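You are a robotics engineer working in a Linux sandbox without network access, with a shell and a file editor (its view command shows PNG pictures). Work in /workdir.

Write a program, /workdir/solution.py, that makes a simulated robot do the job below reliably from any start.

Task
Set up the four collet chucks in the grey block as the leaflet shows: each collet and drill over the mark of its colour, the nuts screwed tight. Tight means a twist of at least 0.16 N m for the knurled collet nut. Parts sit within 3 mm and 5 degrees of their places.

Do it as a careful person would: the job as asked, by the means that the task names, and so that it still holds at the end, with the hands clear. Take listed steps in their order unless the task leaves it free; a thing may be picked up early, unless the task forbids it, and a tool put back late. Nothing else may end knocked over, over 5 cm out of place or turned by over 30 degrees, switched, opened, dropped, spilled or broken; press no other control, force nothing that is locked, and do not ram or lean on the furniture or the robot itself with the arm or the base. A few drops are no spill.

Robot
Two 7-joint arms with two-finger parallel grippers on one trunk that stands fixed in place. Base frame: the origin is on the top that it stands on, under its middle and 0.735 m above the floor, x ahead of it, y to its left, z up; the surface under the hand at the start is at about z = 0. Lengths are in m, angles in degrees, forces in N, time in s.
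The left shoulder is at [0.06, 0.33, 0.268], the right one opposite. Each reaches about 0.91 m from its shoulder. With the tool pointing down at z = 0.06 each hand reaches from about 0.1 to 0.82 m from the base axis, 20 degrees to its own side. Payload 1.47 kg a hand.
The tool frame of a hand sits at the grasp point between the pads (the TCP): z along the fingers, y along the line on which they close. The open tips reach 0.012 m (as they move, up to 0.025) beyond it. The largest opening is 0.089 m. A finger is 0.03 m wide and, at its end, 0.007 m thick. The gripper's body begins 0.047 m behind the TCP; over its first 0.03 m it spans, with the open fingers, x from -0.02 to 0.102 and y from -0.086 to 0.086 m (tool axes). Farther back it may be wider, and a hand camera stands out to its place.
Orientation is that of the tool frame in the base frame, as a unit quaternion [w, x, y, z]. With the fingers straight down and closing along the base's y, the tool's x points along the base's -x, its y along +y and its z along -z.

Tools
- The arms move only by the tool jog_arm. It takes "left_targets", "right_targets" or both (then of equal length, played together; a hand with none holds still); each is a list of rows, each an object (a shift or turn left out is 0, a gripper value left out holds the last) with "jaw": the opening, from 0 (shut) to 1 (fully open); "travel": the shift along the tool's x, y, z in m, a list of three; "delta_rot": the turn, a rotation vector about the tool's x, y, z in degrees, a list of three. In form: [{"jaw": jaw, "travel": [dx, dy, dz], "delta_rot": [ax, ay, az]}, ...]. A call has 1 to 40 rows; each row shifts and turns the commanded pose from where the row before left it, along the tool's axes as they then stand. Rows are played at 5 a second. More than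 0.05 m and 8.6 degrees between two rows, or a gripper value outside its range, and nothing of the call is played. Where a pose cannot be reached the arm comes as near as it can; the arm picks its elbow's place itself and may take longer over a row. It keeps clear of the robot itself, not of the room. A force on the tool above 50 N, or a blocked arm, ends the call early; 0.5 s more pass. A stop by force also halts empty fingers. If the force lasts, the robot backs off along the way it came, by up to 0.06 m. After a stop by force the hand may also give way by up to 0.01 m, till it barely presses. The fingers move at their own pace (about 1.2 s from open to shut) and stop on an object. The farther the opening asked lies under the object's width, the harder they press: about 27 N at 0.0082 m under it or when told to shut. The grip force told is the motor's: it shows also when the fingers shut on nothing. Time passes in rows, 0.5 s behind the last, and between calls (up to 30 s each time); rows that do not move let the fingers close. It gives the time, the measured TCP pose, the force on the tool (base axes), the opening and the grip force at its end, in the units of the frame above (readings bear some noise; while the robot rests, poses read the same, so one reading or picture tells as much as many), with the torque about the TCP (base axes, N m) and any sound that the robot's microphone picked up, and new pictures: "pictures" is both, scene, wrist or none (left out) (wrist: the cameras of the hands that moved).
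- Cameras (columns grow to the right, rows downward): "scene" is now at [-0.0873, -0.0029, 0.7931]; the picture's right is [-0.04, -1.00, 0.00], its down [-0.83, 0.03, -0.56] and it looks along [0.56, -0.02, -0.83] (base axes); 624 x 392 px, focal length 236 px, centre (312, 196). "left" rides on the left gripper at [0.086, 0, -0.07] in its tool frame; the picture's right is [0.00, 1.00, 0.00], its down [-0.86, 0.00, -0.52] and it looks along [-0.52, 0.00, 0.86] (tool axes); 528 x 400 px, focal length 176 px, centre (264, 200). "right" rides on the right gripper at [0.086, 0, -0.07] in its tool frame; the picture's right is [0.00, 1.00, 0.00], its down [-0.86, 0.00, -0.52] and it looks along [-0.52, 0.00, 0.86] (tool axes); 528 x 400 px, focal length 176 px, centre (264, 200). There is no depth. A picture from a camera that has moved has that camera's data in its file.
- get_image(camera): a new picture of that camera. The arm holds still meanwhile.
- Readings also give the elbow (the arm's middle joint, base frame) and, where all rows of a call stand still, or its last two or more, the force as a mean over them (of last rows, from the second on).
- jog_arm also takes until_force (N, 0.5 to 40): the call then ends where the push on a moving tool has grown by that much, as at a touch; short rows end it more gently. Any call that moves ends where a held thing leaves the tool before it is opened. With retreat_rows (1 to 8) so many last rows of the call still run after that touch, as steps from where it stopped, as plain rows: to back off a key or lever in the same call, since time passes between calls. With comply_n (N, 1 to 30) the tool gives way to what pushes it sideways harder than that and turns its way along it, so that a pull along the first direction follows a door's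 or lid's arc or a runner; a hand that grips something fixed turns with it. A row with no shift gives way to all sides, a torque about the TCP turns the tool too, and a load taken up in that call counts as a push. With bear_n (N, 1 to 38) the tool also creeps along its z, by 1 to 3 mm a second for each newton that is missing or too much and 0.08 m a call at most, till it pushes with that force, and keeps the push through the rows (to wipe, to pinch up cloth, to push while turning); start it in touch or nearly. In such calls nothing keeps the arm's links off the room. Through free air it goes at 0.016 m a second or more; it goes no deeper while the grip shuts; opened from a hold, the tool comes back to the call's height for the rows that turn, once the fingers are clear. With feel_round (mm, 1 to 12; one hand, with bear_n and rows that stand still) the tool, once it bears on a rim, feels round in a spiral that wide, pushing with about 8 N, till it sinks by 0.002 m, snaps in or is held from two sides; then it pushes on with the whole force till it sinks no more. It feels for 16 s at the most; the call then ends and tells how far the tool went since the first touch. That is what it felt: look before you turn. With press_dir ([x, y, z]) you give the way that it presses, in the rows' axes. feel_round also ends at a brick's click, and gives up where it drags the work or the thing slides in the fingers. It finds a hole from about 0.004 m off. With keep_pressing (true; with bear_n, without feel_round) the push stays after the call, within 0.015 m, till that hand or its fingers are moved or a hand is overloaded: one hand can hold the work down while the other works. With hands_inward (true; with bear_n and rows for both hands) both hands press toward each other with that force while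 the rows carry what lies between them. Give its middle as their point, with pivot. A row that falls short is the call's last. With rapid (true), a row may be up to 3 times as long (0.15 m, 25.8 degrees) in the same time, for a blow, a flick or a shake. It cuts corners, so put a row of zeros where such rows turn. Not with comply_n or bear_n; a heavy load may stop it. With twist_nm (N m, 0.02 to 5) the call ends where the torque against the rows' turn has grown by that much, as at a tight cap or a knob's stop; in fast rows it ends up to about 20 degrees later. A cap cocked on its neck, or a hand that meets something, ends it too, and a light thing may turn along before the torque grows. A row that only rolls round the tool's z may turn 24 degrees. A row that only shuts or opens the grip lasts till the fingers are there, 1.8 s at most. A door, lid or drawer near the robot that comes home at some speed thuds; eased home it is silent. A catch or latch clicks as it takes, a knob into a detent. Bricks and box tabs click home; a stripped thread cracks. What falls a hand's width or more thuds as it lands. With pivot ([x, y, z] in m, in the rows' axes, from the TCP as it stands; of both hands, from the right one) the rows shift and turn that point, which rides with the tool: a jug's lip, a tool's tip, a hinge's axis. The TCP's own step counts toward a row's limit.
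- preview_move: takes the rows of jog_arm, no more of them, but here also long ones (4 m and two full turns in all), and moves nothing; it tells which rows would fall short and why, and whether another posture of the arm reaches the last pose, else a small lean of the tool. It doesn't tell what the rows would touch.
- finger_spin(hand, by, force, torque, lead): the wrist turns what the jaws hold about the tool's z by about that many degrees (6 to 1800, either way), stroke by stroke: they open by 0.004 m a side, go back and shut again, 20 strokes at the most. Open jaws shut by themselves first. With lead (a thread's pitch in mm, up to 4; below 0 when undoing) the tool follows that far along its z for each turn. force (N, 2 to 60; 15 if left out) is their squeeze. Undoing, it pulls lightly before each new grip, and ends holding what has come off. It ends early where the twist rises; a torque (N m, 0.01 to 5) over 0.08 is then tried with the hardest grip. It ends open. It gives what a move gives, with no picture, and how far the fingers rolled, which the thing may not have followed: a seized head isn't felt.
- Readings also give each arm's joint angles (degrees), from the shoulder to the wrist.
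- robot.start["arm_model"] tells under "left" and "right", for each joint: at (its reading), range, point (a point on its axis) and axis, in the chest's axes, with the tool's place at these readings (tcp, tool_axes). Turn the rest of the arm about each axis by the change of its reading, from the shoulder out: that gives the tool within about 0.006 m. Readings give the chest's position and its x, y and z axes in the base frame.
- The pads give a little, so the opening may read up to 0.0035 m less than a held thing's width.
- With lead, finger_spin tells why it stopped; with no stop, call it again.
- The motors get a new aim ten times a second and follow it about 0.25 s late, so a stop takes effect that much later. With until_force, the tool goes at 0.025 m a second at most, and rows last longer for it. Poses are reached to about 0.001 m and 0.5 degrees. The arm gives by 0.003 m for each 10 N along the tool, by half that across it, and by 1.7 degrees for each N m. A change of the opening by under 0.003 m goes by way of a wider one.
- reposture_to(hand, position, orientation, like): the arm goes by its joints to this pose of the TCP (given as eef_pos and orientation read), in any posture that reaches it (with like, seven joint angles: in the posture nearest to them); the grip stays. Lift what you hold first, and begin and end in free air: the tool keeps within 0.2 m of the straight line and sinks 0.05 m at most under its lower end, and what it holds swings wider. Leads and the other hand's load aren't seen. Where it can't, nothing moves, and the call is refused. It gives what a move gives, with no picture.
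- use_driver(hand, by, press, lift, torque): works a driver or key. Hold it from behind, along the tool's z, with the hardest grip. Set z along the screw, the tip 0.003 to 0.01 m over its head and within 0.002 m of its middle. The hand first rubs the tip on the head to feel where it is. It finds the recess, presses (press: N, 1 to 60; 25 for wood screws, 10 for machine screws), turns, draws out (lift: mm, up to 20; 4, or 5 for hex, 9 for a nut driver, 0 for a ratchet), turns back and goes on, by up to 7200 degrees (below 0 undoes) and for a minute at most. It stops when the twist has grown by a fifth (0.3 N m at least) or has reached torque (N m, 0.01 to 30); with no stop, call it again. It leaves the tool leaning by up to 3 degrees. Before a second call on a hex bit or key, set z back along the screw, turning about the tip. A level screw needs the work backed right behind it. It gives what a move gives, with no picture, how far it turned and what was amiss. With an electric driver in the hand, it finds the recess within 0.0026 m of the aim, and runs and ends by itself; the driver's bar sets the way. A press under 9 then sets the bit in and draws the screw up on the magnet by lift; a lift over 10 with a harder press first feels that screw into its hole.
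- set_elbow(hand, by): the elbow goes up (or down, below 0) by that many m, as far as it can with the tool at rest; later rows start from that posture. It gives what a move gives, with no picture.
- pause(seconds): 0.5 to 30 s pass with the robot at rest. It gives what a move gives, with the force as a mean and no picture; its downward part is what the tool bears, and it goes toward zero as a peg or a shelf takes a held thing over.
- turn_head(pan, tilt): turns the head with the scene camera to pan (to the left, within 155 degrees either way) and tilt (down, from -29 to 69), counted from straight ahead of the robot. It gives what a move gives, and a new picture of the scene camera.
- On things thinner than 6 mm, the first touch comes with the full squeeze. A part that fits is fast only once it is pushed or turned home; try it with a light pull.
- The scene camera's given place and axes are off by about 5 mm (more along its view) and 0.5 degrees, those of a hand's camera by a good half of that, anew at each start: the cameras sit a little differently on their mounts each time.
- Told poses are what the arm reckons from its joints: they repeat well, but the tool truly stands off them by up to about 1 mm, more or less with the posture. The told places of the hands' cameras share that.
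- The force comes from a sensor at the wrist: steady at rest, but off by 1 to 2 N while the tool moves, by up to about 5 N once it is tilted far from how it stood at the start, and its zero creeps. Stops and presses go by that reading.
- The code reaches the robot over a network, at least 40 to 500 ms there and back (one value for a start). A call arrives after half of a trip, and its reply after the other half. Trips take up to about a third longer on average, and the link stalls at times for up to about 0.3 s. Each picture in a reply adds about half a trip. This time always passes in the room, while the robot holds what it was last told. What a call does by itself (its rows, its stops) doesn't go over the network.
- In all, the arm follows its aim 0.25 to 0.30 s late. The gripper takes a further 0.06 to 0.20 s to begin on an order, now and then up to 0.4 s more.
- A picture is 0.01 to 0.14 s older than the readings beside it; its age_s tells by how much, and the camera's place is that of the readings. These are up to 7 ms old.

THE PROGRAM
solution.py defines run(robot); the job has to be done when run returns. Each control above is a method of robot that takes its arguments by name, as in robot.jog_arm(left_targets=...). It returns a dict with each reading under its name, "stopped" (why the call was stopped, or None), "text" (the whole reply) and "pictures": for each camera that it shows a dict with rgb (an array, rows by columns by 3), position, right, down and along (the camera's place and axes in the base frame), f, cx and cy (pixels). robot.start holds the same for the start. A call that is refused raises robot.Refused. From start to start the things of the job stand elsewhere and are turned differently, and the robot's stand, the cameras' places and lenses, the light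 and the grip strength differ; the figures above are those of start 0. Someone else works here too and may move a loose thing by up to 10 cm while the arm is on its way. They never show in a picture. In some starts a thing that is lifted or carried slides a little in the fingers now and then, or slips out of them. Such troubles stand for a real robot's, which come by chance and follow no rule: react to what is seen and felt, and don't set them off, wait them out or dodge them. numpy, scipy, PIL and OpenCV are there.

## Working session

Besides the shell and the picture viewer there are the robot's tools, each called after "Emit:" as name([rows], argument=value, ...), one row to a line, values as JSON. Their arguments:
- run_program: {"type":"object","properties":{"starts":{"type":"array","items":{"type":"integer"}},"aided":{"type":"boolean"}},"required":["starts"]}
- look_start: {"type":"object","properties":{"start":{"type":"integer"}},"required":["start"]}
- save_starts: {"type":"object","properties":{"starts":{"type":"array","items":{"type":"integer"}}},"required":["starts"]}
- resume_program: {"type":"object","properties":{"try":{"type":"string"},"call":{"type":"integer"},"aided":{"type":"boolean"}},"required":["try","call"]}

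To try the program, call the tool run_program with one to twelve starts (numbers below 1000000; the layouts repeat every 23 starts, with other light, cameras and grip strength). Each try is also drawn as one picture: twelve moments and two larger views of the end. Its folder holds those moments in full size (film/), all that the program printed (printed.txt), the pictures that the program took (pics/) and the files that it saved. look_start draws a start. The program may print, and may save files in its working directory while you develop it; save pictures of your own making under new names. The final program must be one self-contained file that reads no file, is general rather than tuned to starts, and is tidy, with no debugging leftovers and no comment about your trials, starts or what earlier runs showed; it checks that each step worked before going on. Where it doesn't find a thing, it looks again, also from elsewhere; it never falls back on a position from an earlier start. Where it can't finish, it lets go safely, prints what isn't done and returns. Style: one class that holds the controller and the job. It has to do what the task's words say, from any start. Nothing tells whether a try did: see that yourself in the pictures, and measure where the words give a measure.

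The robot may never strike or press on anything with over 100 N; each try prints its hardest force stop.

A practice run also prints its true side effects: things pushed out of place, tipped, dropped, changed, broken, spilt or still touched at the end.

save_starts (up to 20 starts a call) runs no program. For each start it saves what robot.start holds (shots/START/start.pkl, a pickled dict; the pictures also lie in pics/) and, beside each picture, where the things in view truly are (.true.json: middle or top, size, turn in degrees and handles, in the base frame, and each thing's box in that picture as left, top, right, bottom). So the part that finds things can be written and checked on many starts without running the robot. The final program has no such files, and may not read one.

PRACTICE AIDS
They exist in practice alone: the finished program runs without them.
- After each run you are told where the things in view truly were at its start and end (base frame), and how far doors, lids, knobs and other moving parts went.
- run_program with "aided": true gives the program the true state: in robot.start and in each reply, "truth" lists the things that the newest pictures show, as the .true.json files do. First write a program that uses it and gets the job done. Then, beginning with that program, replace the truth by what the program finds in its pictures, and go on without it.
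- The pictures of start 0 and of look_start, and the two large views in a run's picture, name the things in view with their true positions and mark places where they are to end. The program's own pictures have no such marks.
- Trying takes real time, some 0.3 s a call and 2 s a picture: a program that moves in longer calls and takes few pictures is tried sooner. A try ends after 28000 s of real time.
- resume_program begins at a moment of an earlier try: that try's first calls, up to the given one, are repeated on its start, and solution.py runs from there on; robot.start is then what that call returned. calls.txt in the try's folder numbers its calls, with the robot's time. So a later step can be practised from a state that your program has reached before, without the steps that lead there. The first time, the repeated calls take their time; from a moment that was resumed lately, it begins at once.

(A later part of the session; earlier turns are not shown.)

```bash
cd /workdir && cat src/20_vision.py src/30_find.py | head -c 29000
```

```text
    # ------------------------------------------------------------------ pictures

    def look(self, hand):
        """A new picture of a hand camera."""
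        return self.view_of(hand, self.robot.get_image(camera=hand)["pictures"][hand])

    def view_of(self, hand, picture):
        """A picture with its colours balanced on the gripper's white body, and what the gripper hides."""
        rgb = np.asarray(picture["rgb"], np.float32)
        rows, columns = rgb.shape[:2]
        white = np.median(rgb[-35:, columns // 3:2 * columns // 3].reshape(-1, 3), axis=0)
        view = {"hand": hand, "rgb": rgb * (white.mean() / white), "tool": self.measured(hand),
                "position": np.array(picture["position"], float),
                "axes": np.array([picture["right"], picture["down"], picture["along"]], float).T,
                "f": picture["f"], "centre": np.array([picture["cx"], picture["cy"]]) - 0.5}
        position, axes = view["tool"]
        hidden = np.zeros((rows, columns), np.uint8)
        for box in self.finger_boxes(self.gap(hand)):
            corners = np.array(list(itertools.product(*box.T)))
            self.fill(hidden, self.project(view, position + corners @ axes.T))
        hidden = cv2.dilate(hidden, np.ones((5, 5), np.uint8))
        if self.held[hand] and self.held[hand]["kind"] == "drill":
            hidden[:] = 0
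        hidden[int(self.project(view, position + axes @ [0.027, 0, -0.047])[1]) - 2:] = 1
        hidden[:3] = hidden[:, :3] = hidden[:, -3:] = 1
        view["free"] = 1.0 - hidden.astype(np.float32)
        return view

    @staticmethod
    def fill(mask, pixels):
        cv2.fillConvexPoly(mask, cv2.convexHull(np.clip(pixels, -3000, 3000).round().astype(np.int32)), 1)

    def camera(self, view, mount=None):
        """The camera's true place and axes, given how it sits on its mount."""
        mount = self.mount[view["hand"]] if mount is None else mount
        return view["position"] + view["axes"] @ mount[:3], view["axes"] @ cv2.Rodrigues(mount[3:])[0]

    def project(self, view, points, mount=None):
        origin, axes = self.camera(view, mount)
        local = (points - origin) @ axes
        return view["centre"] + view["f"] * local[..., :2] / np.maximum(local[..., 2:], 0.005)

    def on_level(self, view, pixels, z):
        """Where the rays through the pixels meet a level plane."""
        origin, axes = self.camera(view)
        flat = (np.asarray(pixels, float) - view["centre"]) / view["f"]
        rays = flat @ axes[:, :2].T + axes[:, 2]
        return origin + rays * (z - origin[2]) / np.minimum(rays[..., 2:], -1e-3)

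    @staticmethod
    def sample(image, pixels):
        return ndimage.map_coordinates(image, [pixels[..., 1], pixels[..., 0]], order=1)

    def plan_view(self, view, image, xs, ys, z):
        """An image of the view laid on a level plane, with x along its rows and y along its columns."""
        x, y = np.meshgrid(xs, ys, indexing="ij")
        pixels = self.project(view, np.stack([x, y, np.full_like(x, z)], -1)).astype(np.float32)
        return cv2.remap(image.astype(np.float32), pixels[..., 0], pixels[..., 1], cv2.INTER_LINEAR)

    @staticmethod
    def channel(view, name):
        if name not in view:
            view[name] = view["rgb"] @ np.float32(CONTRAST[name.split()[-1]]) * (-1 if name.startswith("not") else 1)
        return view[name]

    def painted(self, view, colour):
        """Which pixels show one of the four marking colours."""
        if "hsv" not in view:
            view["hsv"] = cv2.split(cv2.cvtColor(view["rgb"] / 255, cv2.COLOR_RGB2HSV))
        hue, saturation, value = view["hsv"]
        middle, spread, least = PAINT[colour]
        return (np.abs(wrapped(hue - middle)) < spread) & (saturation > least) & (value > 0.14) & (view["free"] > 0)

    def outline(self, view, shape, origin, axes, mount=None):
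        """Points (in a thing's frame) along its pieces' outlines, their normals in the picture and their channels."""
        eye = (self.camera(view)[0] - origin) @ axes
        at, normals, channels = [], [], []
        for channel, profile, corners in shape:
            if len(profile) == 1 and (eye[2] - profile[0, 0] if profile[0, 0] else -eye[2]) < 0.2 * np.linalg.norm(eye):
                continue
            pixels = self.project(view, origin + corners @ axes.T, mount)
            loop = cv2.convexHull(pixels.astype(np.float32), returnPoints=False)[:, 0]
            if channel.startswith("band"):
                near = (round(heading_of(eye) * RING_POINTS / 360) + np.arange(-14, 15)) % RING_POINTS
                loop = np.append(near[::-1], near + RING_POINTS)
            loop = np.append(loop, loop[0])
            sides = np.diff(pixels[loop], axis=0)
            way = np.append(0, np.cumsum(np.linalg.norm(sides, axis=1)))
            stops = np.linspace(0, way[-1], int(np.clip(way[-1] / 2, 12, 120)) + 1)[1:] - 0.01
            points = np.column_stack([np.interp(stops, way, line) for line in corners[loop].T])
            rays = points[:, None] + unit(eye - points)[:, None] * SIGHT_LINE[:, None]
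            seen = np.ones(len(points), bool)
            for _, other, extent in shape:
                if len(other) > 1 and other is not profile:
                    radius = np.interp(rays[..., 2], *other.T, left=0, right=0) - 0.0002
                    inside = np.hypot(rays[..., 0], rays[..., 1]) < radius
                    seen &= ~(inside & (np.abs(rays[..., 1]) < extent[:, 1].max())).any(axis=1)
            at.append(points[seen])
            normals.append(unit(sides[np.searchsorted(way, stops[seen]) - 1, ::-1] * [1, -1]))
            channels += [channel] * seen.sum()
        return np.concatenate(at), np.concatenate(normals), np.array(channels)

    def in_sight(self, view, points, spare, mount=None):
        """Which points are in the picture, with neither the gripper nor another known thing before them."""
        seen = self.sample(view["free"], self.project(view, points, mount)) > 0.99
        if spare is not None and seen.any():
            rays = points[seen, None] + unit(self.camera(view)[0] - points[seen])[:, None] * SIGHT_LINE[:, None]
            seen[seen] = (self.distances(rays.reshape(-1, 3), spare).reshape(rays.shape[:2]) > -0.0005).all(axis=1)
        return seen

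    def find_edges(self, view, pixels, normals, channels, reach):
        """Searches along the normals for edges; returns how far off they lie and how strong they are."""
        offsets = np.arange(-reach - 1.5, reach + 1.51, 0.25)
        probes = pixels[:, None] + normals[:, None] * offsets[:, None]
        falls = np.zeros(probes.shape[:2])
        for name in set(channels):
            chosen = channels == name
            images = np.moveaxis(view["rgb"], 2, 0) if name == "any" else [self.channel(view, name)]
            profiles = np.array([self.sample(image, probes[chosen]) for image in images])
            fall = -4 * ndimage.gaussian_filter1d(profiles, 2.4, order=1, mode="nearest")
            falls[chosen] = np.sqrt((fall ** 2).mean(axis=0)) if name == "any" else fall[0]
        before, middle, after = falls[:, 5:-7], falls[:, 6:-6], falls[:, 7:-5]
        offsets = offsets[6:-6]
        peaks = np.where((middle >= before) & (middle > after) & (middle > 0), middle, 0)
        peaks *= self.sample(view["free"], probes[:, 6:-6]) > 0.99
        best = np.arange(len(pixels)), np.argmax(np.sqrt(peaks) * np.exp(-0.5 * (offsets / reach) ** 2), axis=1)
        bend = np.minimum(before[best] - 2 * middle[best] + after[best], -1e-6)
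        return offsets[best[1]] + 0.25 * np.clip(0.5 * (before[best] - after[best]) / bend, -1, 1), peaks[best]

    def fit(self, views, shape, model, slack, reaches=(5, 3, 2), spare=None, start=None):
        """Fits the outlines of a shape to the edges in the views.

        model(values) gives the shape's origin and axes and the camera's mount; the values are expected within
        slack of zero. The result is the values, the share of the outline in sight that lies on edges, and the
        number of its points that do.
        """
        slack = np.asarray(slack, float)
        values = np.zeros(len(slack)) if start is None else np.asarray(start, float)
        for reach in reaches:
            origin, axes, mount = model(values)
            matches, sought = [], 0
            for view in views:
                at, normals, channels = self.outline(view, shape, origin, axes, mount)
                seen = self.in_sight(view, origin + at @ axes.T, spare, mount)
                pixels, normals = self.project(view, origin + at[seen] @ axes.T, mount), normals[seen]
                offsets, strength = self.find_edges(view, pixels, normals, channels[seen], reach)
                good = strength > FAINTEST_EDGE
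                matches.append((view, at[seen][good], (pixels + normals * offsets[:, None])[good], normals[good]))
                sought += seen.sum()

            def misfit(trial):
                origin, axes, mount = model(trial * slack)
                errors = [((self.project(view, origin + at @ axes.T, mount) - pixels) * normals).sum(axis=1)
                          for view, at, pixels, normals in matches]
                return np.concatenate(errors)

            def softened(trial):
                errors = misfit(trial) / (0.2 * reach)
                return np.append(trial, 0.2 * reach * np.sign(errors) * np.sqrt(np.log1p(errors ** 2)))

            values = slack * least_squares(softened, values / slack, method="lm", max_nfev=60, xtol=1e-3, ftol=1e-3).x
        count = int((np.abs(misfit(values / slack)) < 0.8).sum())
        return values, count / max(sought, 1), count

    # ------------------------------------------------------------------ the block

    def station(self, colour, block=None):
        """Where the hole with the mark of a colour is."""
        x, y, yaw = self.block if block is None else block
        return np.array([x, y]) + about("z", yaw)[:2, 1] * PITCH * (self.order.index(colour) - 1.5)

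    def seated_axes(self):
        return about("z", self.block[2] + 90)

    def marks(self):
        """The eight colour marks on the rails, as the pieces of a shape."""
        corners = np.array([(x * MARK_WIDTH / 2, y * MARK_LENGTH / 2, RAIL_TOP) for x in (-1, 1) for y in (-1, 1)])
        return [(colour, (), corners + [rail * MARK_OFFSET, (index - 1.5) * PITCH, 0])
                for index, colour in enumerate(self.order) for rail in (-1, 1)]

    def block_model(self, values):
        x, y, yaw = self.block + values[:3]
        return np.array([x, y, 0.0]), about("z", yaw), values[3:] if len(values) > 3 else None

    def spot_block(self, view):
        """Searches a view for two rows of four colour marks; returns the block's pose and its colours."""
        cell, margin = 0.002, 72
        xs, ys = np.arange(0.08, 0.76, cell), np.arange(-0.48, 0.48, cell)
        plans = [self.plan_view(view, self.painted(view, colour), xs, ys, RAIL_TOP) for colour in COLOURS]
        maps = np.array([cv2.GaussianBlur(plan, (0, 0), 1.2) for plan in plans])
        rows, columns = len(xs) - 2 * margin, len(ys) - 2 * margin
        best, found = 0.25, None
        for yaw in np.arange(-90, 90, 2.0):
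            axes = about("z", yaw)[:2, :2]
            votes = np.zeros((4, 4, rows, columns), np.float32)
            for index, rail, t in itertools.product(range(4), (-1, 1), (-0.4, 0, 0.4)):
                spot = axes @ [rail * MARK_OFFSET, (index - 1.5) * PITCH + t * MARK_LENGTH]
                i, j = np.round(spot / cell).astype(int) + margin
                votes[index] += maps[:, i:i + rows, j:j + columns] / 6
            score = np.sqrt(votes.max(axis=1)).mean(axis=0) ** 2
            i, j = np.unravel_index(score.argmax(), score.shape)
            order = tuple(COLOURS[k] for k in votes[:, :, i, j].argmax(axis=1))
            if score[i, j] > best and len(set(order)) == 4 and votes[:, :, i, j].max(axis=1).min() > 0.1:
                best, found = score[i, j], (np.array([xs[i + margin], ys[j + margin], yaw]), order)
        return found

    def find_block(self):
        for x, y, z in ((0.40, 0.03, 0.23), (0.46, 0.14, 0.27), (0.40, -0.07, 0.27)):
            self.move("left", [x, y, z, 180, 0], gap=FULL_GAP)
            view = self.look("left")
            found = self.spot_block(view)
            if found:
                self.order = found[1]
                self.set_block(found[0])
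                return
        raise RuntimeError("the block was not found")

    def set_block(self, block):
        self.block = np.array(block)
        self.fixtures["block"] = (self.block[:2], self.block[2], BLOCK_HALF, 0, RAIL_TOP)
        self.fixtures["lugs"] = (self.block[:2], self.block[2], (0.013, BLOCK_HALF[1] + 0.02), 0, 0.012)

    def calibrate(self, hand):
        """Finds how a camera sits on its mount, and the block's exact pose, from views all round the marks."""
        views = []
        stands = ((0.05, 0.18, 175), (0.0, 0.13, 105), (-0.06, 0.12, 150), (0.06, 0.12, 210), (0.0, 0.13, 255))
        for along, z, yaw in stands:
            x, y = self.block[:2] + about("z", self.block[2])[:2, 1] * along
            self.travel(hand, [x, y, z, yaw, 0], gap=FULL_GAP)
            views.append(self.look(hand))
        slack = [0.05, 0.05, 20] + [0.01] * 3 + [0.02] * 3
        values, share, _ = self.fit(views, self.marks(), self.block_model, slack, reaches=(12, 8, 5, 3, 2, 2))
        if share < 0.5:
            raise RuntimeError("the %s camera could not be calibrated on the block's marks" % hand)
        self.set_block(self.block + values[:3])
        self.mount[hand] = values[3:]
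        self.note("calibrated", hand, self.block[:2] * 1000, self.block[2], values[3:6] * 1000, np.degrees(values[6:]), share)

    def station_in(self, view, colour):
        """A hole's place as this view shows it, which takes out the arm's own error in this posture."""
        change, _, count = self.fit([view], self.marks(), self.block_model, [0.002, 0.002, 0.3], reaches=(3, 2))
        return self.station(colour, self.block + change if count > 30 else None)

    def note(self, *things):
        pass


    # ------------------------------------------------------------------ the other things

    def spot_leaflet(self, picture):
        """Searches a scene picture for the leaflet's white top edge and its base plate; returns the top's pose."""
        shades = np.log(cv2.GaussianBlur(np.asarray(picture["rgb"], np.float32), (0, 0), 0.6) + 10)
        axes = np.array([picture["right"], picture["down"], picture["along"]]).T
        grid = np.meshgrid(np.arange(0.04, 0.26, 0.003), np.arange(-0.15, 0.15, 0.004), LEAFLET_TOP)
        tops = np.stack(grid, -1).reshape(-1, 1, 3)
        edge = np.outer(np.linspace(-0.95, 0.95, 20), [0, LEAFLET_HALF_WIDTH, 0])
        flank = np.outer(np.linspace(0.01 - LEAFLET_HEEL, 0.07, 8), [1, 0, 0])
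        flank += [0, LEAFLET_HALF_WIDTH - 0.005, -LEAFLET_TOP]

        def steps(yaw, points, across):
            sides = []
            for side in (points, points + across):
                local = (tops + side @ about("z", yaw).T - picture["position"]) @ axes
                pixels = [picture["cx"], picture["cy"]] + picture["f"] * local[..., :2] / local[..., 2:]
                sides.append(cv2.remap(shades, np.float32(pixels), None, cv2.INTER_LINEAR))
            return sides[0] - sides[1]

        def score(yaw):
            rims = [steps(yaw, flank * [1, side, 1], [0, 0.01 * side, 0]) for side in (-1, 1)]
            rims.append(steps(yaw, edge[::2] - [LEAFLET_HEEL - 0.006, 0, LEAFLET_TOP], [-0.012, 0, 0]))
            return (np.clip(steps(yaw, edge, [-0.008, 0, 0]).min(axis=2), -0.03, 0.25).sum(axis=1)
                    + np.minimum(np.linalg.norm(np.hstack(rims), axis=2), 0.25).sum(axis=1))

        best = max(np.arange(-20, 20, 0.8), key=lambda yaw: score(yaw).max())
        self.note("leaflet", score(best).max(), tops[score(best).argmax(), 0] * 1000, best)
        return (tops[score(best).argmax(), 0], about("z", best)) if score(best).max() > 6 else None

    def find_leaflet(self):
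        """Looks for the leaflet's stand, which the arms must keep clear of, if need be with the head turned."""
        found = self.spot_leaflet(self.robot.get_image(camera="scene")["pictures"]["scene"])
        for pan in (0, 15, -15):
            found = found or self.spot_leaflet(self.robot.turn_head(pan=pan, tilt=62)["pictures"]["scene"])
        self.leaflet = found or self.leaflet

    def unexplained(self, view, with_block=True):
        """Which pixels show neither the gripper nor the block (or only its marks), the leaflet or a known part."""
        solids = [part["foot"] + corners @ part["axes"].T for part in self.parts for _, _, corners in shape_of(part)]
        origin, axes, _ = self.block_model(np.zeros(3))
        eye, looks = self.camera(view)
        body = np.array(list(itertools.product((-1, 1), (-1, 1), (0, 1)))) * [*BLOCK_HALF, RAIL_TOP]
        flank = (body[4:] if eye[0] > origin[0] else body[:4]) * [1, 1, 0.8]
        block = [body] if with_block else [flank, *(corners for _, _, corners in self.marks())]
        solids += [origin + corners @ axes.T for corners in block]
        if self.leaflet is not None:
            face = [(down * LEAFLET_DEPTH, side * LEAFLET_HALF_WIDTH, -down * LEAFLET_TOP)
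                    for down in (0, 0.97) for side in (-1, 1)]
            solids.append(self.leaflet[0] + np.array(face) @ self.leaflet[1].T)
        known = np.zeros(view["free"].shape, np.uint8)
        for corners in solids:
            if len(corners) <= 8:
                corners = np.concatenate([np.linspace(a, b, 20) for a, b in itertools.combinations(corners, 2)])
            corners = corners[(corners - eye) @ looks[:, 2] > 0.02]
            if len(corners):
                self.fill(known, self.project(view, corners))
        return view["free"] * (1 - cv2.dilate(known, np.ones((3, 3), np.uint8)))

    def plan_grid(self, cell):
        half = WORK_HALF_WIDTH + 0.03
        return np.arange(0.14, 0.72, cell), self.block[1] + np.arange(-half, half, cell)

    def showing_shade(self, view, name):
        """How surely each pixel shows a marking colour, bright or dark steel, and not the table, a shadow or wood."""
        if name not in ("bright", "dark"):
            return self.painted(view, name.split()[-1])
        grey, grid = view["rgb"].max(axis=2), self.plan_grid(0.01)
        table = self.plan_view(view, grey, *grid, 0.0)[self.plan_view(view, self.unexplained(view), *grid, 0.0) > 0.99]
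        level = np.median(table) if table.size else np.median(grey)
        if name == "dark":
            shade = 0.62 - grey / level
        else:
            shade = grey / (cv2.medianBlur(np.uint8(grey / 2), 41) * 2.0 + 1) - 1.1
        return np.clip(shade / 0.17, 0, 1) * np.clip((0.3 - np.ptp(view["rgb"], axis=2) / level) / 0.12, 0, 1)

    def nearness(self, view, x, y):
        """How well a view shows a place on the table: near 1 from straight above, less from afar and aslant."""
        eye = self.camera(view)[0]
        return (0.27 ** 2 * eye[2]) ** 2 / ((x - eye[0]) ** 2 + (y - eye[1]) ** 2 + eye[2] ** 2) ** 3

    def showing(self, views, point):
        """The three views that show a point and its surroundings best."""
        def rating(view):
            around = point + 0.03 * np.array([(0, 0, 0), (1, 0, 0), (-1, 0, 0), (0, 1, 0), (0, -1, 0), (0, 0, 1)])
            free = self.sample(view["free"], self.project(view, around))
            return self.nearness(view, *point[:2]) * free[0] * (0.25 + 0.75 * free.min())

        return [view for view in sorted(views, key=rating, reverse=True)[:3] if rating(view) > 0.05]

    def blobs(self, views, name, levels, radius, most):
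        """The places, each on one of the levels, at which the views agree on an unexplained blob of a colour."""
        cell = 0.0015
        xs, ys = self.plan_grid(cell)
        images = [self.showing_shade(view, name) for view in views]
        sigma, responses = 0.6 * radius / cell, []
        for z in levels:
            weights = [self.plan_view(view, self.unexplained(view, z < RAIL_TOP + 0.002), xs, ys, z)
                       * self.nearness(view, xs[:, None], ys) for view in views]
            total = sum(weight * self.plan_view(view, image, xs, ys, z)
                        for weight, view, image in zip(weights, views, images))
            plan = (total / (sum(weights) + 0.1)).astype(np.float32)
            responses.append(cv2.GaussianBlur(plan, (0, 0), sigma) - cv2.GaussianBlur(plan, (0, 0), 2.2 * sigma))
        response, level = np.max(responses, axis=0), np.argmax(responses, axis=0)
        peaks = np.argwhere((response == ndimage.maximum_filter(response, 29)) & (response > 0.03))
        peaks = sorted(peaks, key=lambda peak: -response[tuple(peak)])[:most]
        self.note("blobs", name, [round(float(response[i, j]), 2) for i, j in peaks])
        return [np.array([xs[i], ys[j], levels[level[i, j]]]) for i, j in peaks]

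    def slopes(self, view, name):
        """How steeply a channel falls at each pixel, along the columns and the rows."""
        if ("slopes", name) not in view:
            smooth = cv2.GaussianBlur(self.channel(view, name), (0, 0), 0.8)
            view["slopes", name] = -np.dstack(np.gradient(smooth)[::-1]) * view["free"][..., None]
        return view["slopes", name]

    def likeness(self, views, part, shifts, ends_only=False):
        """A quick measure of how well a part's outline lies on edges, for each of the shifts."""
        scores = []
        for view in views:
            outline = self.outline(view, shape_of(part), part["foot"], part["axes"])
            at, normals, channels = (array[::1 + len(shifts) // 800] for array in outline)
            pixels = self.project(view, part["foot"] + at @ part["axes"].T + shifts[:, None]).astype(np.float32)
            counted = np.abs(normals[:, 1]) >= 0.5 * ends_only
            for name in set(channels[counted]):
                chosen = counted & (channels == name)
                slopes = self.slopes(view, "dark" if name == "any" else name)
                fall = (cv2.remap(slopes, pixels[:, chosen], None, cv2.INTER_LINEAR) * normals[chosen]).sum(axis=2)
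                scores.append(np.tanh(np.abs(fall) / 5) / (1 + ends_only) if name == "any" else np.tanh(fall / 5))
        return np.concatenate(scores, axis=1).mean(axis=1)

    def likeliest(self, views, guesses, shifts):
        """The guesses, each shifted to where it matches the views best; the best come first."""
        scores = [self.likeness(views, guess, shifts) for guess in guesses]
        return sorted((dict(guess, foot=guess["foot"] + shifts[score.argmax()], likeness=score.max())
                       for guess, score in zip(guesses, scores)), key=lambda guess: -guess["likeness"])

    @staticmethod
    def level_shifts(spread):
        line = np.arange(-spread, spread + 0.0001, 0.0015)
        return np.array(list(itertools.product(line, line, [0.0])))

    def wrong_way_round(self, views, drill):
        """Whether a fallen drill's flutes are where its smooth shank should be; its outline hardly tells."""
        def roughness(sense):
            points = eye_catcher(drill) + np.outer(sense * np.linspace(0.011, 0.037, 20), drill["axes"][:, 2])
            shades = [self.sample(self.channel(view, "dark"), self.project(view, points)) for view in views]
            steps = [np.diff(shade[self.in_sight(view, points, [drill])]) for view, shade in zip(views, shades)]
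            return np.median(np.abs(np.concatenate([*steps, [2.0]])))

        return roughness(-1) > 1.2 * roughness(1) + 0.2

    def refine(self, views, part, aside=0.01, up=None, lean=None):
        """A resting part fitted to the views, with the share and number of its outline's points that were found."""
        def model(values):
            moved = turned(part, cv2.Rodrigues(np.radians(values[3:6]))[0], eye_catcher(part))
            return moved["foot"] + values[:3], moved["axes"] @ about("z", values[6]), None

        kind, firm = part["kind"], on_end(part) and not lean
        up, lean = up or (0.0002 if firm else 0.001), lean or (0.1 if firm else 1)
        slack = [aside, aside, up, lean, lean, 0.01 if firm else 20, 10 if kind == "chuck" else 0.01]
        for may_reverse in (kind == "drill" and not on_end(part), False):
            values, share, count = self.fit(views, shape_of(part), model, slack, (3, 2), spare=[part])
            foot, axes, _ = model(values)
            part = dict(part, foot=foot, axes=axes, share=share, count=count / len(views))
            if not (may_reverse and self.wrong_way_round(views, part)):
                break
            part = reversed_part(part)
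        return dict(part, paint=max(self.paint_on(view, part) for view in views))

    def paint_on(self, view, part):
        """How much of a part's coloured piece shows its colour."""
        if not part["colour"]:
            return 1.0
        inside = np.zeros(view["free"].shape, np.uint8)
        at, _, _ = self.outline(view, shape_of(part)[:1], part["foot"], part["axes"])
        cv2.fillPoly(inside, [self.project(view, part["foot"] + at @ part["axes"].T).round().astype(np.int32)], 1)
        return (self.painted(view, part["colour"]) * inside).sum() / max(inside.sum(), 1)

    @staticmethod
    def convincing(part):
        """Whether a fit shows a part. A fallen collet may hide its colour behind its body, or show little else."""
        least = 0.44 if part["paint"] > 0.04 else 1.0
        if part["kind"] == "collet" and not upright(part):
            if part["paint"] > 0.6 and not on_end(part):
                least = 0.29
            elif part["count"] > 28:
                least = min(least, 0.44 if on_end(part) else 0.58)
        return part["share"] > least and part["count"] > (12 if part["colour"] else 25)

    def plausible(self, views, part):
        """Whether a fallen part would lie outside the table and the known things, and is not a mark on a rail."""
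        middle, radius = eye_catcher(part)[None], shape_of(part)[0][1][:, 1].max()
        if self.clearance(middle) < 0.4 * radius - 0.004 or corners_of(part)[:, 2].min() < -0.005:
            return False
        return any(self.sample(self.unexplained(view, False), self.project(view, middle))[0] > 0.5 for view in views)

    @staticmethod
    def attitudes(kind, colour, centre, tilts):
        """Parts with their eye-catcher at a point, at the tilts and turned every way."""
        middle, parts = eye_height(kind, colour), []
        for tilt in tilts:
            if tilt % 180:
                headings = range(0, 360, 5 if kind == "drill" else 12)
            else:
                headings = range(0, 180, 15) if kind == "chuck" else [0]
            for axes in (about("z", heading) @ about("x", tilt) for heading in headings):
                parts.append(new_part(kind, colour, centre - middle * axes[:, 2], axes))
        return parts

    def match_resting(self, views, kind, colour, centre, tilt, height):
        """The parts that explain a blob best, if they rest in a given way. Shadows draw a dark blob far aside."""
        level = height + eye_height(kind, colour) * np.cos(np.radians(tilt))
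        if colour and abs(level - centre[2]) > 0.035:
            return []
        centre = self.on_level(views[0], self.project(views[0], centre), level)
        guesses = self.attitudes(kind, colour, centre, [tilt])
        guesses = self.likeliest(views, guesses, self.level_shifts(BLOB_ERROR[kind]))
        return [self.refine(views, guess) for guess in guesses[:2]]

    def match_propped(self, views, kind, colour, centre):
        """The parts that explain a blob best, at any height and tilt."""
        guesses = self.attitudes(kind, colour, centre, range(0, 181, 18))
        guesses = self.likeliest(views[:1], guesses, self.level_shifts(BLOB_ERROR[kind]))[:12]
        depths = np.outer(np.linspace(-1, 1, 15), unit(centre - self.camera(views[0])[0]))
        for step in (12, 8, 6, 4, 2):
            shifts = (0.002 * step * depths[:, None] + self.level_shifts(0.0015)).reshape(-1, 3)
            turns = [about(axis, sense * step * (3 if axis == "z" else 1)) for axis in "xyz" for sense in (-1, 1)]
            families = [[turned(guess, guess["axes"] @ turn @ guess["axes"].T, eye_catcher(guess))
                         for turn in (np.eye(3), *turns)] for guess in guesses]
            guesses = [self.likeliest(views, family, shifts)[0] for family in families]
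            guesses = sorted(guesses, key=lambda guess: -guess["likeness"])[:max(2, step // 2)]
        return [self.refine(views, guess, up=0.01, lean=10) for guess in guesses]

    def standing_height(self, kind, place=None):
        """The height at which a part stands: on its holder's floor, unless all its holes are known to be elsewhere."""
        holes = self.holes
```

```bash
cd /workdir && cat src/20_vision.py src/30_find.py | tail -c +29001
```

```text
[kind]
        elsewhere = place is not None and len(holes) >= 4 and np.linalg.norm(holes - place[:2], axis=1).min() > 0.045
        return HOLDER_FLOOR * (kind in HOLDER_MARGIN and not elsewhere)

    def spot(self, views, kind, colour, wanted, fallen):
        """Searches the views for standing or for fallen parts that are not known yet; the surest come first."""
        name, profile, _ = pieces(kind, colour)[0]
        radius, found = profile[:, 1].max(), []
        levels = FALLEN_LEVELS if fallen else [self.standing_height(kind) + eye_height(kind, colour)]
        leads = [(centre, sorted({(0, self.standing_height(kind, centre)), *RESTS[kind] * fallen}))
                 for centre in self.blobs(views, name, levels, max(radius, 0.004), 2 * wanted + 2)]
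        if fallen and kind == "collet":
            on_its_head = RESTS[kind][-1]
            feet = self.blobs(views, "bright", [on_its_head[1]], 0.0095, 12)
            leads += [(foot - eye_height(kind, colour) * UP, [on_its_head]) for foot in feet]
        for centre, ways in leads:
            seeing = self.showing(views, centre)
            if len(seeing) > 1:
                matches = [part for rest in ways for part in self.match_resting(seeing, kind, colour, centre, *rest)]
                if len(ways) > 1:
                    propped = self.match_propped(seeing, kind, colour, centre)
                    matches += [dict(part, share=part["share"] - 0.06) for part in propped]
                found += [part for part in matches if not fallen or self.plausible(seeing, part)]
        self.note("spot", kind, colour, sorted([(round(float(p["share"]), 2), round(p["count"])) for p in found])[::-1][:6])
        parts = []
        found = [part for part in found if self.convincing(part) and (colour or part["share"] > 0.5)]
        for part in sorted(found, key=lambda part: -part["share"]):
            if all(np.linalg.norm(eye_catcher(part) - eye_catcher(other)) > 0.03 for other in parts):
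                parts.append(part)
        return parts[:wanted]

    def locate(self, views, part, shifts, **slack):
        """The part as the views show it, where it is expected or off by one of the shifts, or None."""
        turns = [0] if on_end(part) else range(-15, 16, 5)
        guesses = self.likeliest(views, [turned(part, about("z", turn), eye_catcher(part)) for turn in turns], shifts)
        fits = [self.refine(views, guess, **slack) for guess in (part, *guesses[:3])]
        self.note("locate", part, fits)
        return max(filter(self.convincing, fits), key=lambda fit: fit["share"], default=None)

    def half_hidden(self, view, part):
        at, _, _ = self.outline(view, shape_of(part), part["foot"], part["axes"])
        return self.in_sight(view, part["foot"] + at @ part["axes"].T, [part]).mean() < 0.55

    def sight(self, views, part, from_above=True):
        """Measures a resting part anew; returns whether it still is about where it was."""
        either_way = from_above and part["kind"] == "nut" and on_end(part)
        guesses = [part, reversed_part(part)] if either_way else [part]
        fits = filter(None, (self.locate(views, guess, self.level_shifts(0.0075)) for guess in guesses))
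        # A nut on its head shows fewer clear edges than one that stands right.
        found = max(fits, key=lambda fit: fit["share"] - 0.1 * upright(fit), default={})
        part.update(found)
        return bool(found)

    def shifted_hold(self, hand, slide, tilt, sway=0.0, spin=0.0, ahead=0.0, aside=0.0):
        """The held part, had it slid along its axis, tilted between the fingers, swayed toward one or spun."""
        part, tool = self.carried(hand), self.measured(hand)[1]
        pivot = along_part(part, (self.measured_pose(hand)[:3] - part["foot"]) @ part["axes"][:, 2] + 0.01)
        part = turned(part, cv2.Rodrigues(tool @ np.radians([sway, tilt, 0]))[0], pivot)
        return dict(part, foot=along_part(part, slide) + tool @ [ahead, aside, 0], axes=part["axes"] @ about("z", spin))

    def match_hold(self, hand, view, slides, tilts, sways):
        """The change in the hold that explains a view best, and the share of the outline that it explains."""
        def model(values):
            shifted = self.shifted_hold(hand, *(start + values))
            return shifted["foot"], shifted["axes"], None

        part, rated = self.held[hand], []
        for tilt, sway in itertools.product(tilts, sways):
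            guess = self.shifted_hold(hand, 0, tilt, sway)
            scores = self.likeness([view], guess, np.outer(slides, guess["axes"][:, 2]), ends_only=len(sways) == 1)
            scores -= 0.1 * np.tanh(abs(tilt) / 8) + 0.1 * np.tanh(np.abs(slides) / 0.01)
            rated.append((scores.max(), slides[scores.argmax()], tilt, sway, 0, 0, 0))
        start = np.array(max(rated)[1:])
        play = 0.0002 * abs(start[1]) + 1e-6
        slack = [0.001 + play, 4 if len(tilts) > 1 else 0.01, 0.1 * len(sways), 3 if part["kind"] == "chuck" else 0.01,
                 play, 0.0003]
        reaches = (5, 3, 3, 2, 2) if play > 0.002 else (3, 2, 2)
        values, share, _ = self.fit([view], shape_of(part), model, slack, reaches, spare=[part])
        return start + values, share

    def hold_change(self, hand, view):
        """How the held part has moved between the fingers. One view cannot tell a drill's tilt from its slide."""
        slides = np.arange(-0.055, 0.0101, 0.0005)
        if self.held[hand]["kind"] == "drill":
            likely, unlikely = (slides, [0], [0]), (slides[::2], [0], range(-21, 22, 3))
        else:
            likely = slides[slides > -0.0201], range(-24, 25), [0]
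            unlikely = slides[::2], range(-60, 61, 3), (-1, 0, 1)
        change, share = self.match_hold(hand, view, *likely)
        if share < 0.66:
            wider = self.match_hold(hand, view, *unlikely)
            self.note("wider", wider[0] * [1000, 1, 1, 1, 1000, 1000], wider[1])
            if wider[1] > max(share + 0.12, 0.55):
                change, share = wider
        self.note("held", self.held[hand]["kind"], change * [1000, 1, 1, 1, 1000, 1000], share)
        return change * (share > 0.44)

    def sight_held(self, hand, view):
        """Measures anew how a part is held; returns whether it has tilted much."""
        if not self.still_holds(hand):
            raise RuntimeError("it slipped out of the fingers")
        part = self.held[hand]
        slide, tilt, sway, spin, ahead, _ = self.hold_change(hand, view)
        slipped = abs(slide) > 0.0015 or abs(tilt) > 2
        part.update(self.shifted_hold(hand, slide * slipped, tilt * slipped, 0, spin, ahead * slipped))
        self.take_hold(hand, part)
        if max(abs(tilt), abs(sway)) > 5:
            part["stood at"] = None
        if abs(sway) > 5:
            raise RuntimeError("it hangs askew from the fingertips")
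        return abs(tilt) > 5

    def in_seat(self, view, part, colour, height):
        """Looks for a part on the station of a colour, about at a height; returns it as it sits there, or None."""
        guess = dict(part, foot=np.array([*self.station_in(view, colour), height]), axes=self.seated_axes())
        return self.locate([view], guess, np.outer(np.arange(-0.004, 0.03, 0.001), UP), aside=0.0002, up=0.005)

    def missing(self):
        """How many parts of each kind and colour are unaccounted for."""
        counts = {("nut", None): 4, ("chuck", None): 4}
        counts.update({pair: 1 for pair in itertools.product(("collet", "drill"), COLOURS)})
        for part in self.parts:
            counts[part["kind"], part["colour"]] -= 1
        return {pair: count for pair, count in counts.items() if count > 0}

    def forget(self, part):
        self.parts = [other for other in self.parts if other["identity"] is not part["identity"]]
        self.last_seen = part["foot"][:2]

    def take_stock(self, views, fallen):
        """Checks the loose parts against the views, and searches for the missing ones, if asked also as fallen."""
        for part in list(self.parts):
            seeing = self.showing(views, eye_catcher(part))
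            if not part["station"] and len(seeing) > 1 and self.nearness(seeing[0], *part["foot"][:2]) > 0.4:
                if not self.sight(seeing, part):
                    self.forget(part)
        for (kind, colour), count in self.missing().items():
            if colour or not fallen:
                self.add_found(kind, self.spot(views, kind, colour, count, False))
        for (kind, colour), count in self.missing().items():
            self.add_found(kind, self.spot(views, kind, colour, count, fallen))

    def add_found(self, kind, found):
        """Takes in parts of a kind. The chucks' or drills' holder is a box round its holes, which lie evenly."""
        self.parts += found
        self.holes[kind] += [part["foot"][:2] for part in found
                             if kind in HOLDER_MARGIN and upright(part) and abs(part["foot"][2] - HOLDER_FLOOR) < 0.002]
        if self.holes[kind]:
            holes = np.float32(self.holes[kind]) * 1000
            mirrored = 2 * np.float32(cv2.minEnclosingCircle(holes)[0]) - holes
            centre, size, yaw = cv2.minAreaRect(np.concatenate([holes, mirrored]))
            half = np.array(size) / 2000 + HOLDER_MARGIN[kind]
            self.fixtures[kind + " holder"] = (np.array(centre) / 1000, yaw, half, 0, HOLDER_TOP)

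    def look_down(self, x, y):
        """A view from over a place on the table as a list, which is empty if no hand can get there."""
        hand = "left" if y > self.block[1] else "right"
        poses = [[x, y, z, 180, lean] for lean in (0, -15) for z in (0.17, 0.21)]
        pose = self.best_pose(hand, poses, FULL_GAP, enough=0.03, least=0.025)
        if pose is None:
            return []
        self.use(hand)
        self.travel(hand, pose, gap=FULL_GAP)
        return [self.look(hand)]

    def survey(self, hand):
        """Views of the table on a hand's side of the block."""
        offsets = [0.02, 0.14, 0.26, 0.37] if hand == "left" else [-0.10, -0.22, -0.33]
        places = [(0.51, offset) for offset in offsets] + [(0.38, offset) for offset in offsets[:0:-1]]
        return [view for x, offset in places for view in self.look_down(x, self.block[1] + offset)]

    def search(self, kind, colour):
        """Looks for a part from more and more places, beginning where something was last seen."""
        places = [(x, self.block[1] + offset) for x in (0.35, 0.46, 0.57) for offset in np.arange(-0.34, 0.40, 0.103)]
        places.sort(key=lambda place: np.hypot(*(np.subtract(place, self.last_seen))))
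        views = []
        for first in range(0, len(places), 4):
            if first == 4:
                self.park_both()
                self.find_leaflet()
            for x, y in sorted(places[first:first + 4], key=lambda place: place[1]):
                views += self.look_down(x, y)
            self.take_stock(views, fallen=True)
            if self.loose(kind, colour) and (first or (kind, None) not in self.missing()):
                return
        self.attempts[kind, colour] += 5
        raise RuntimeError("it was not found")
```

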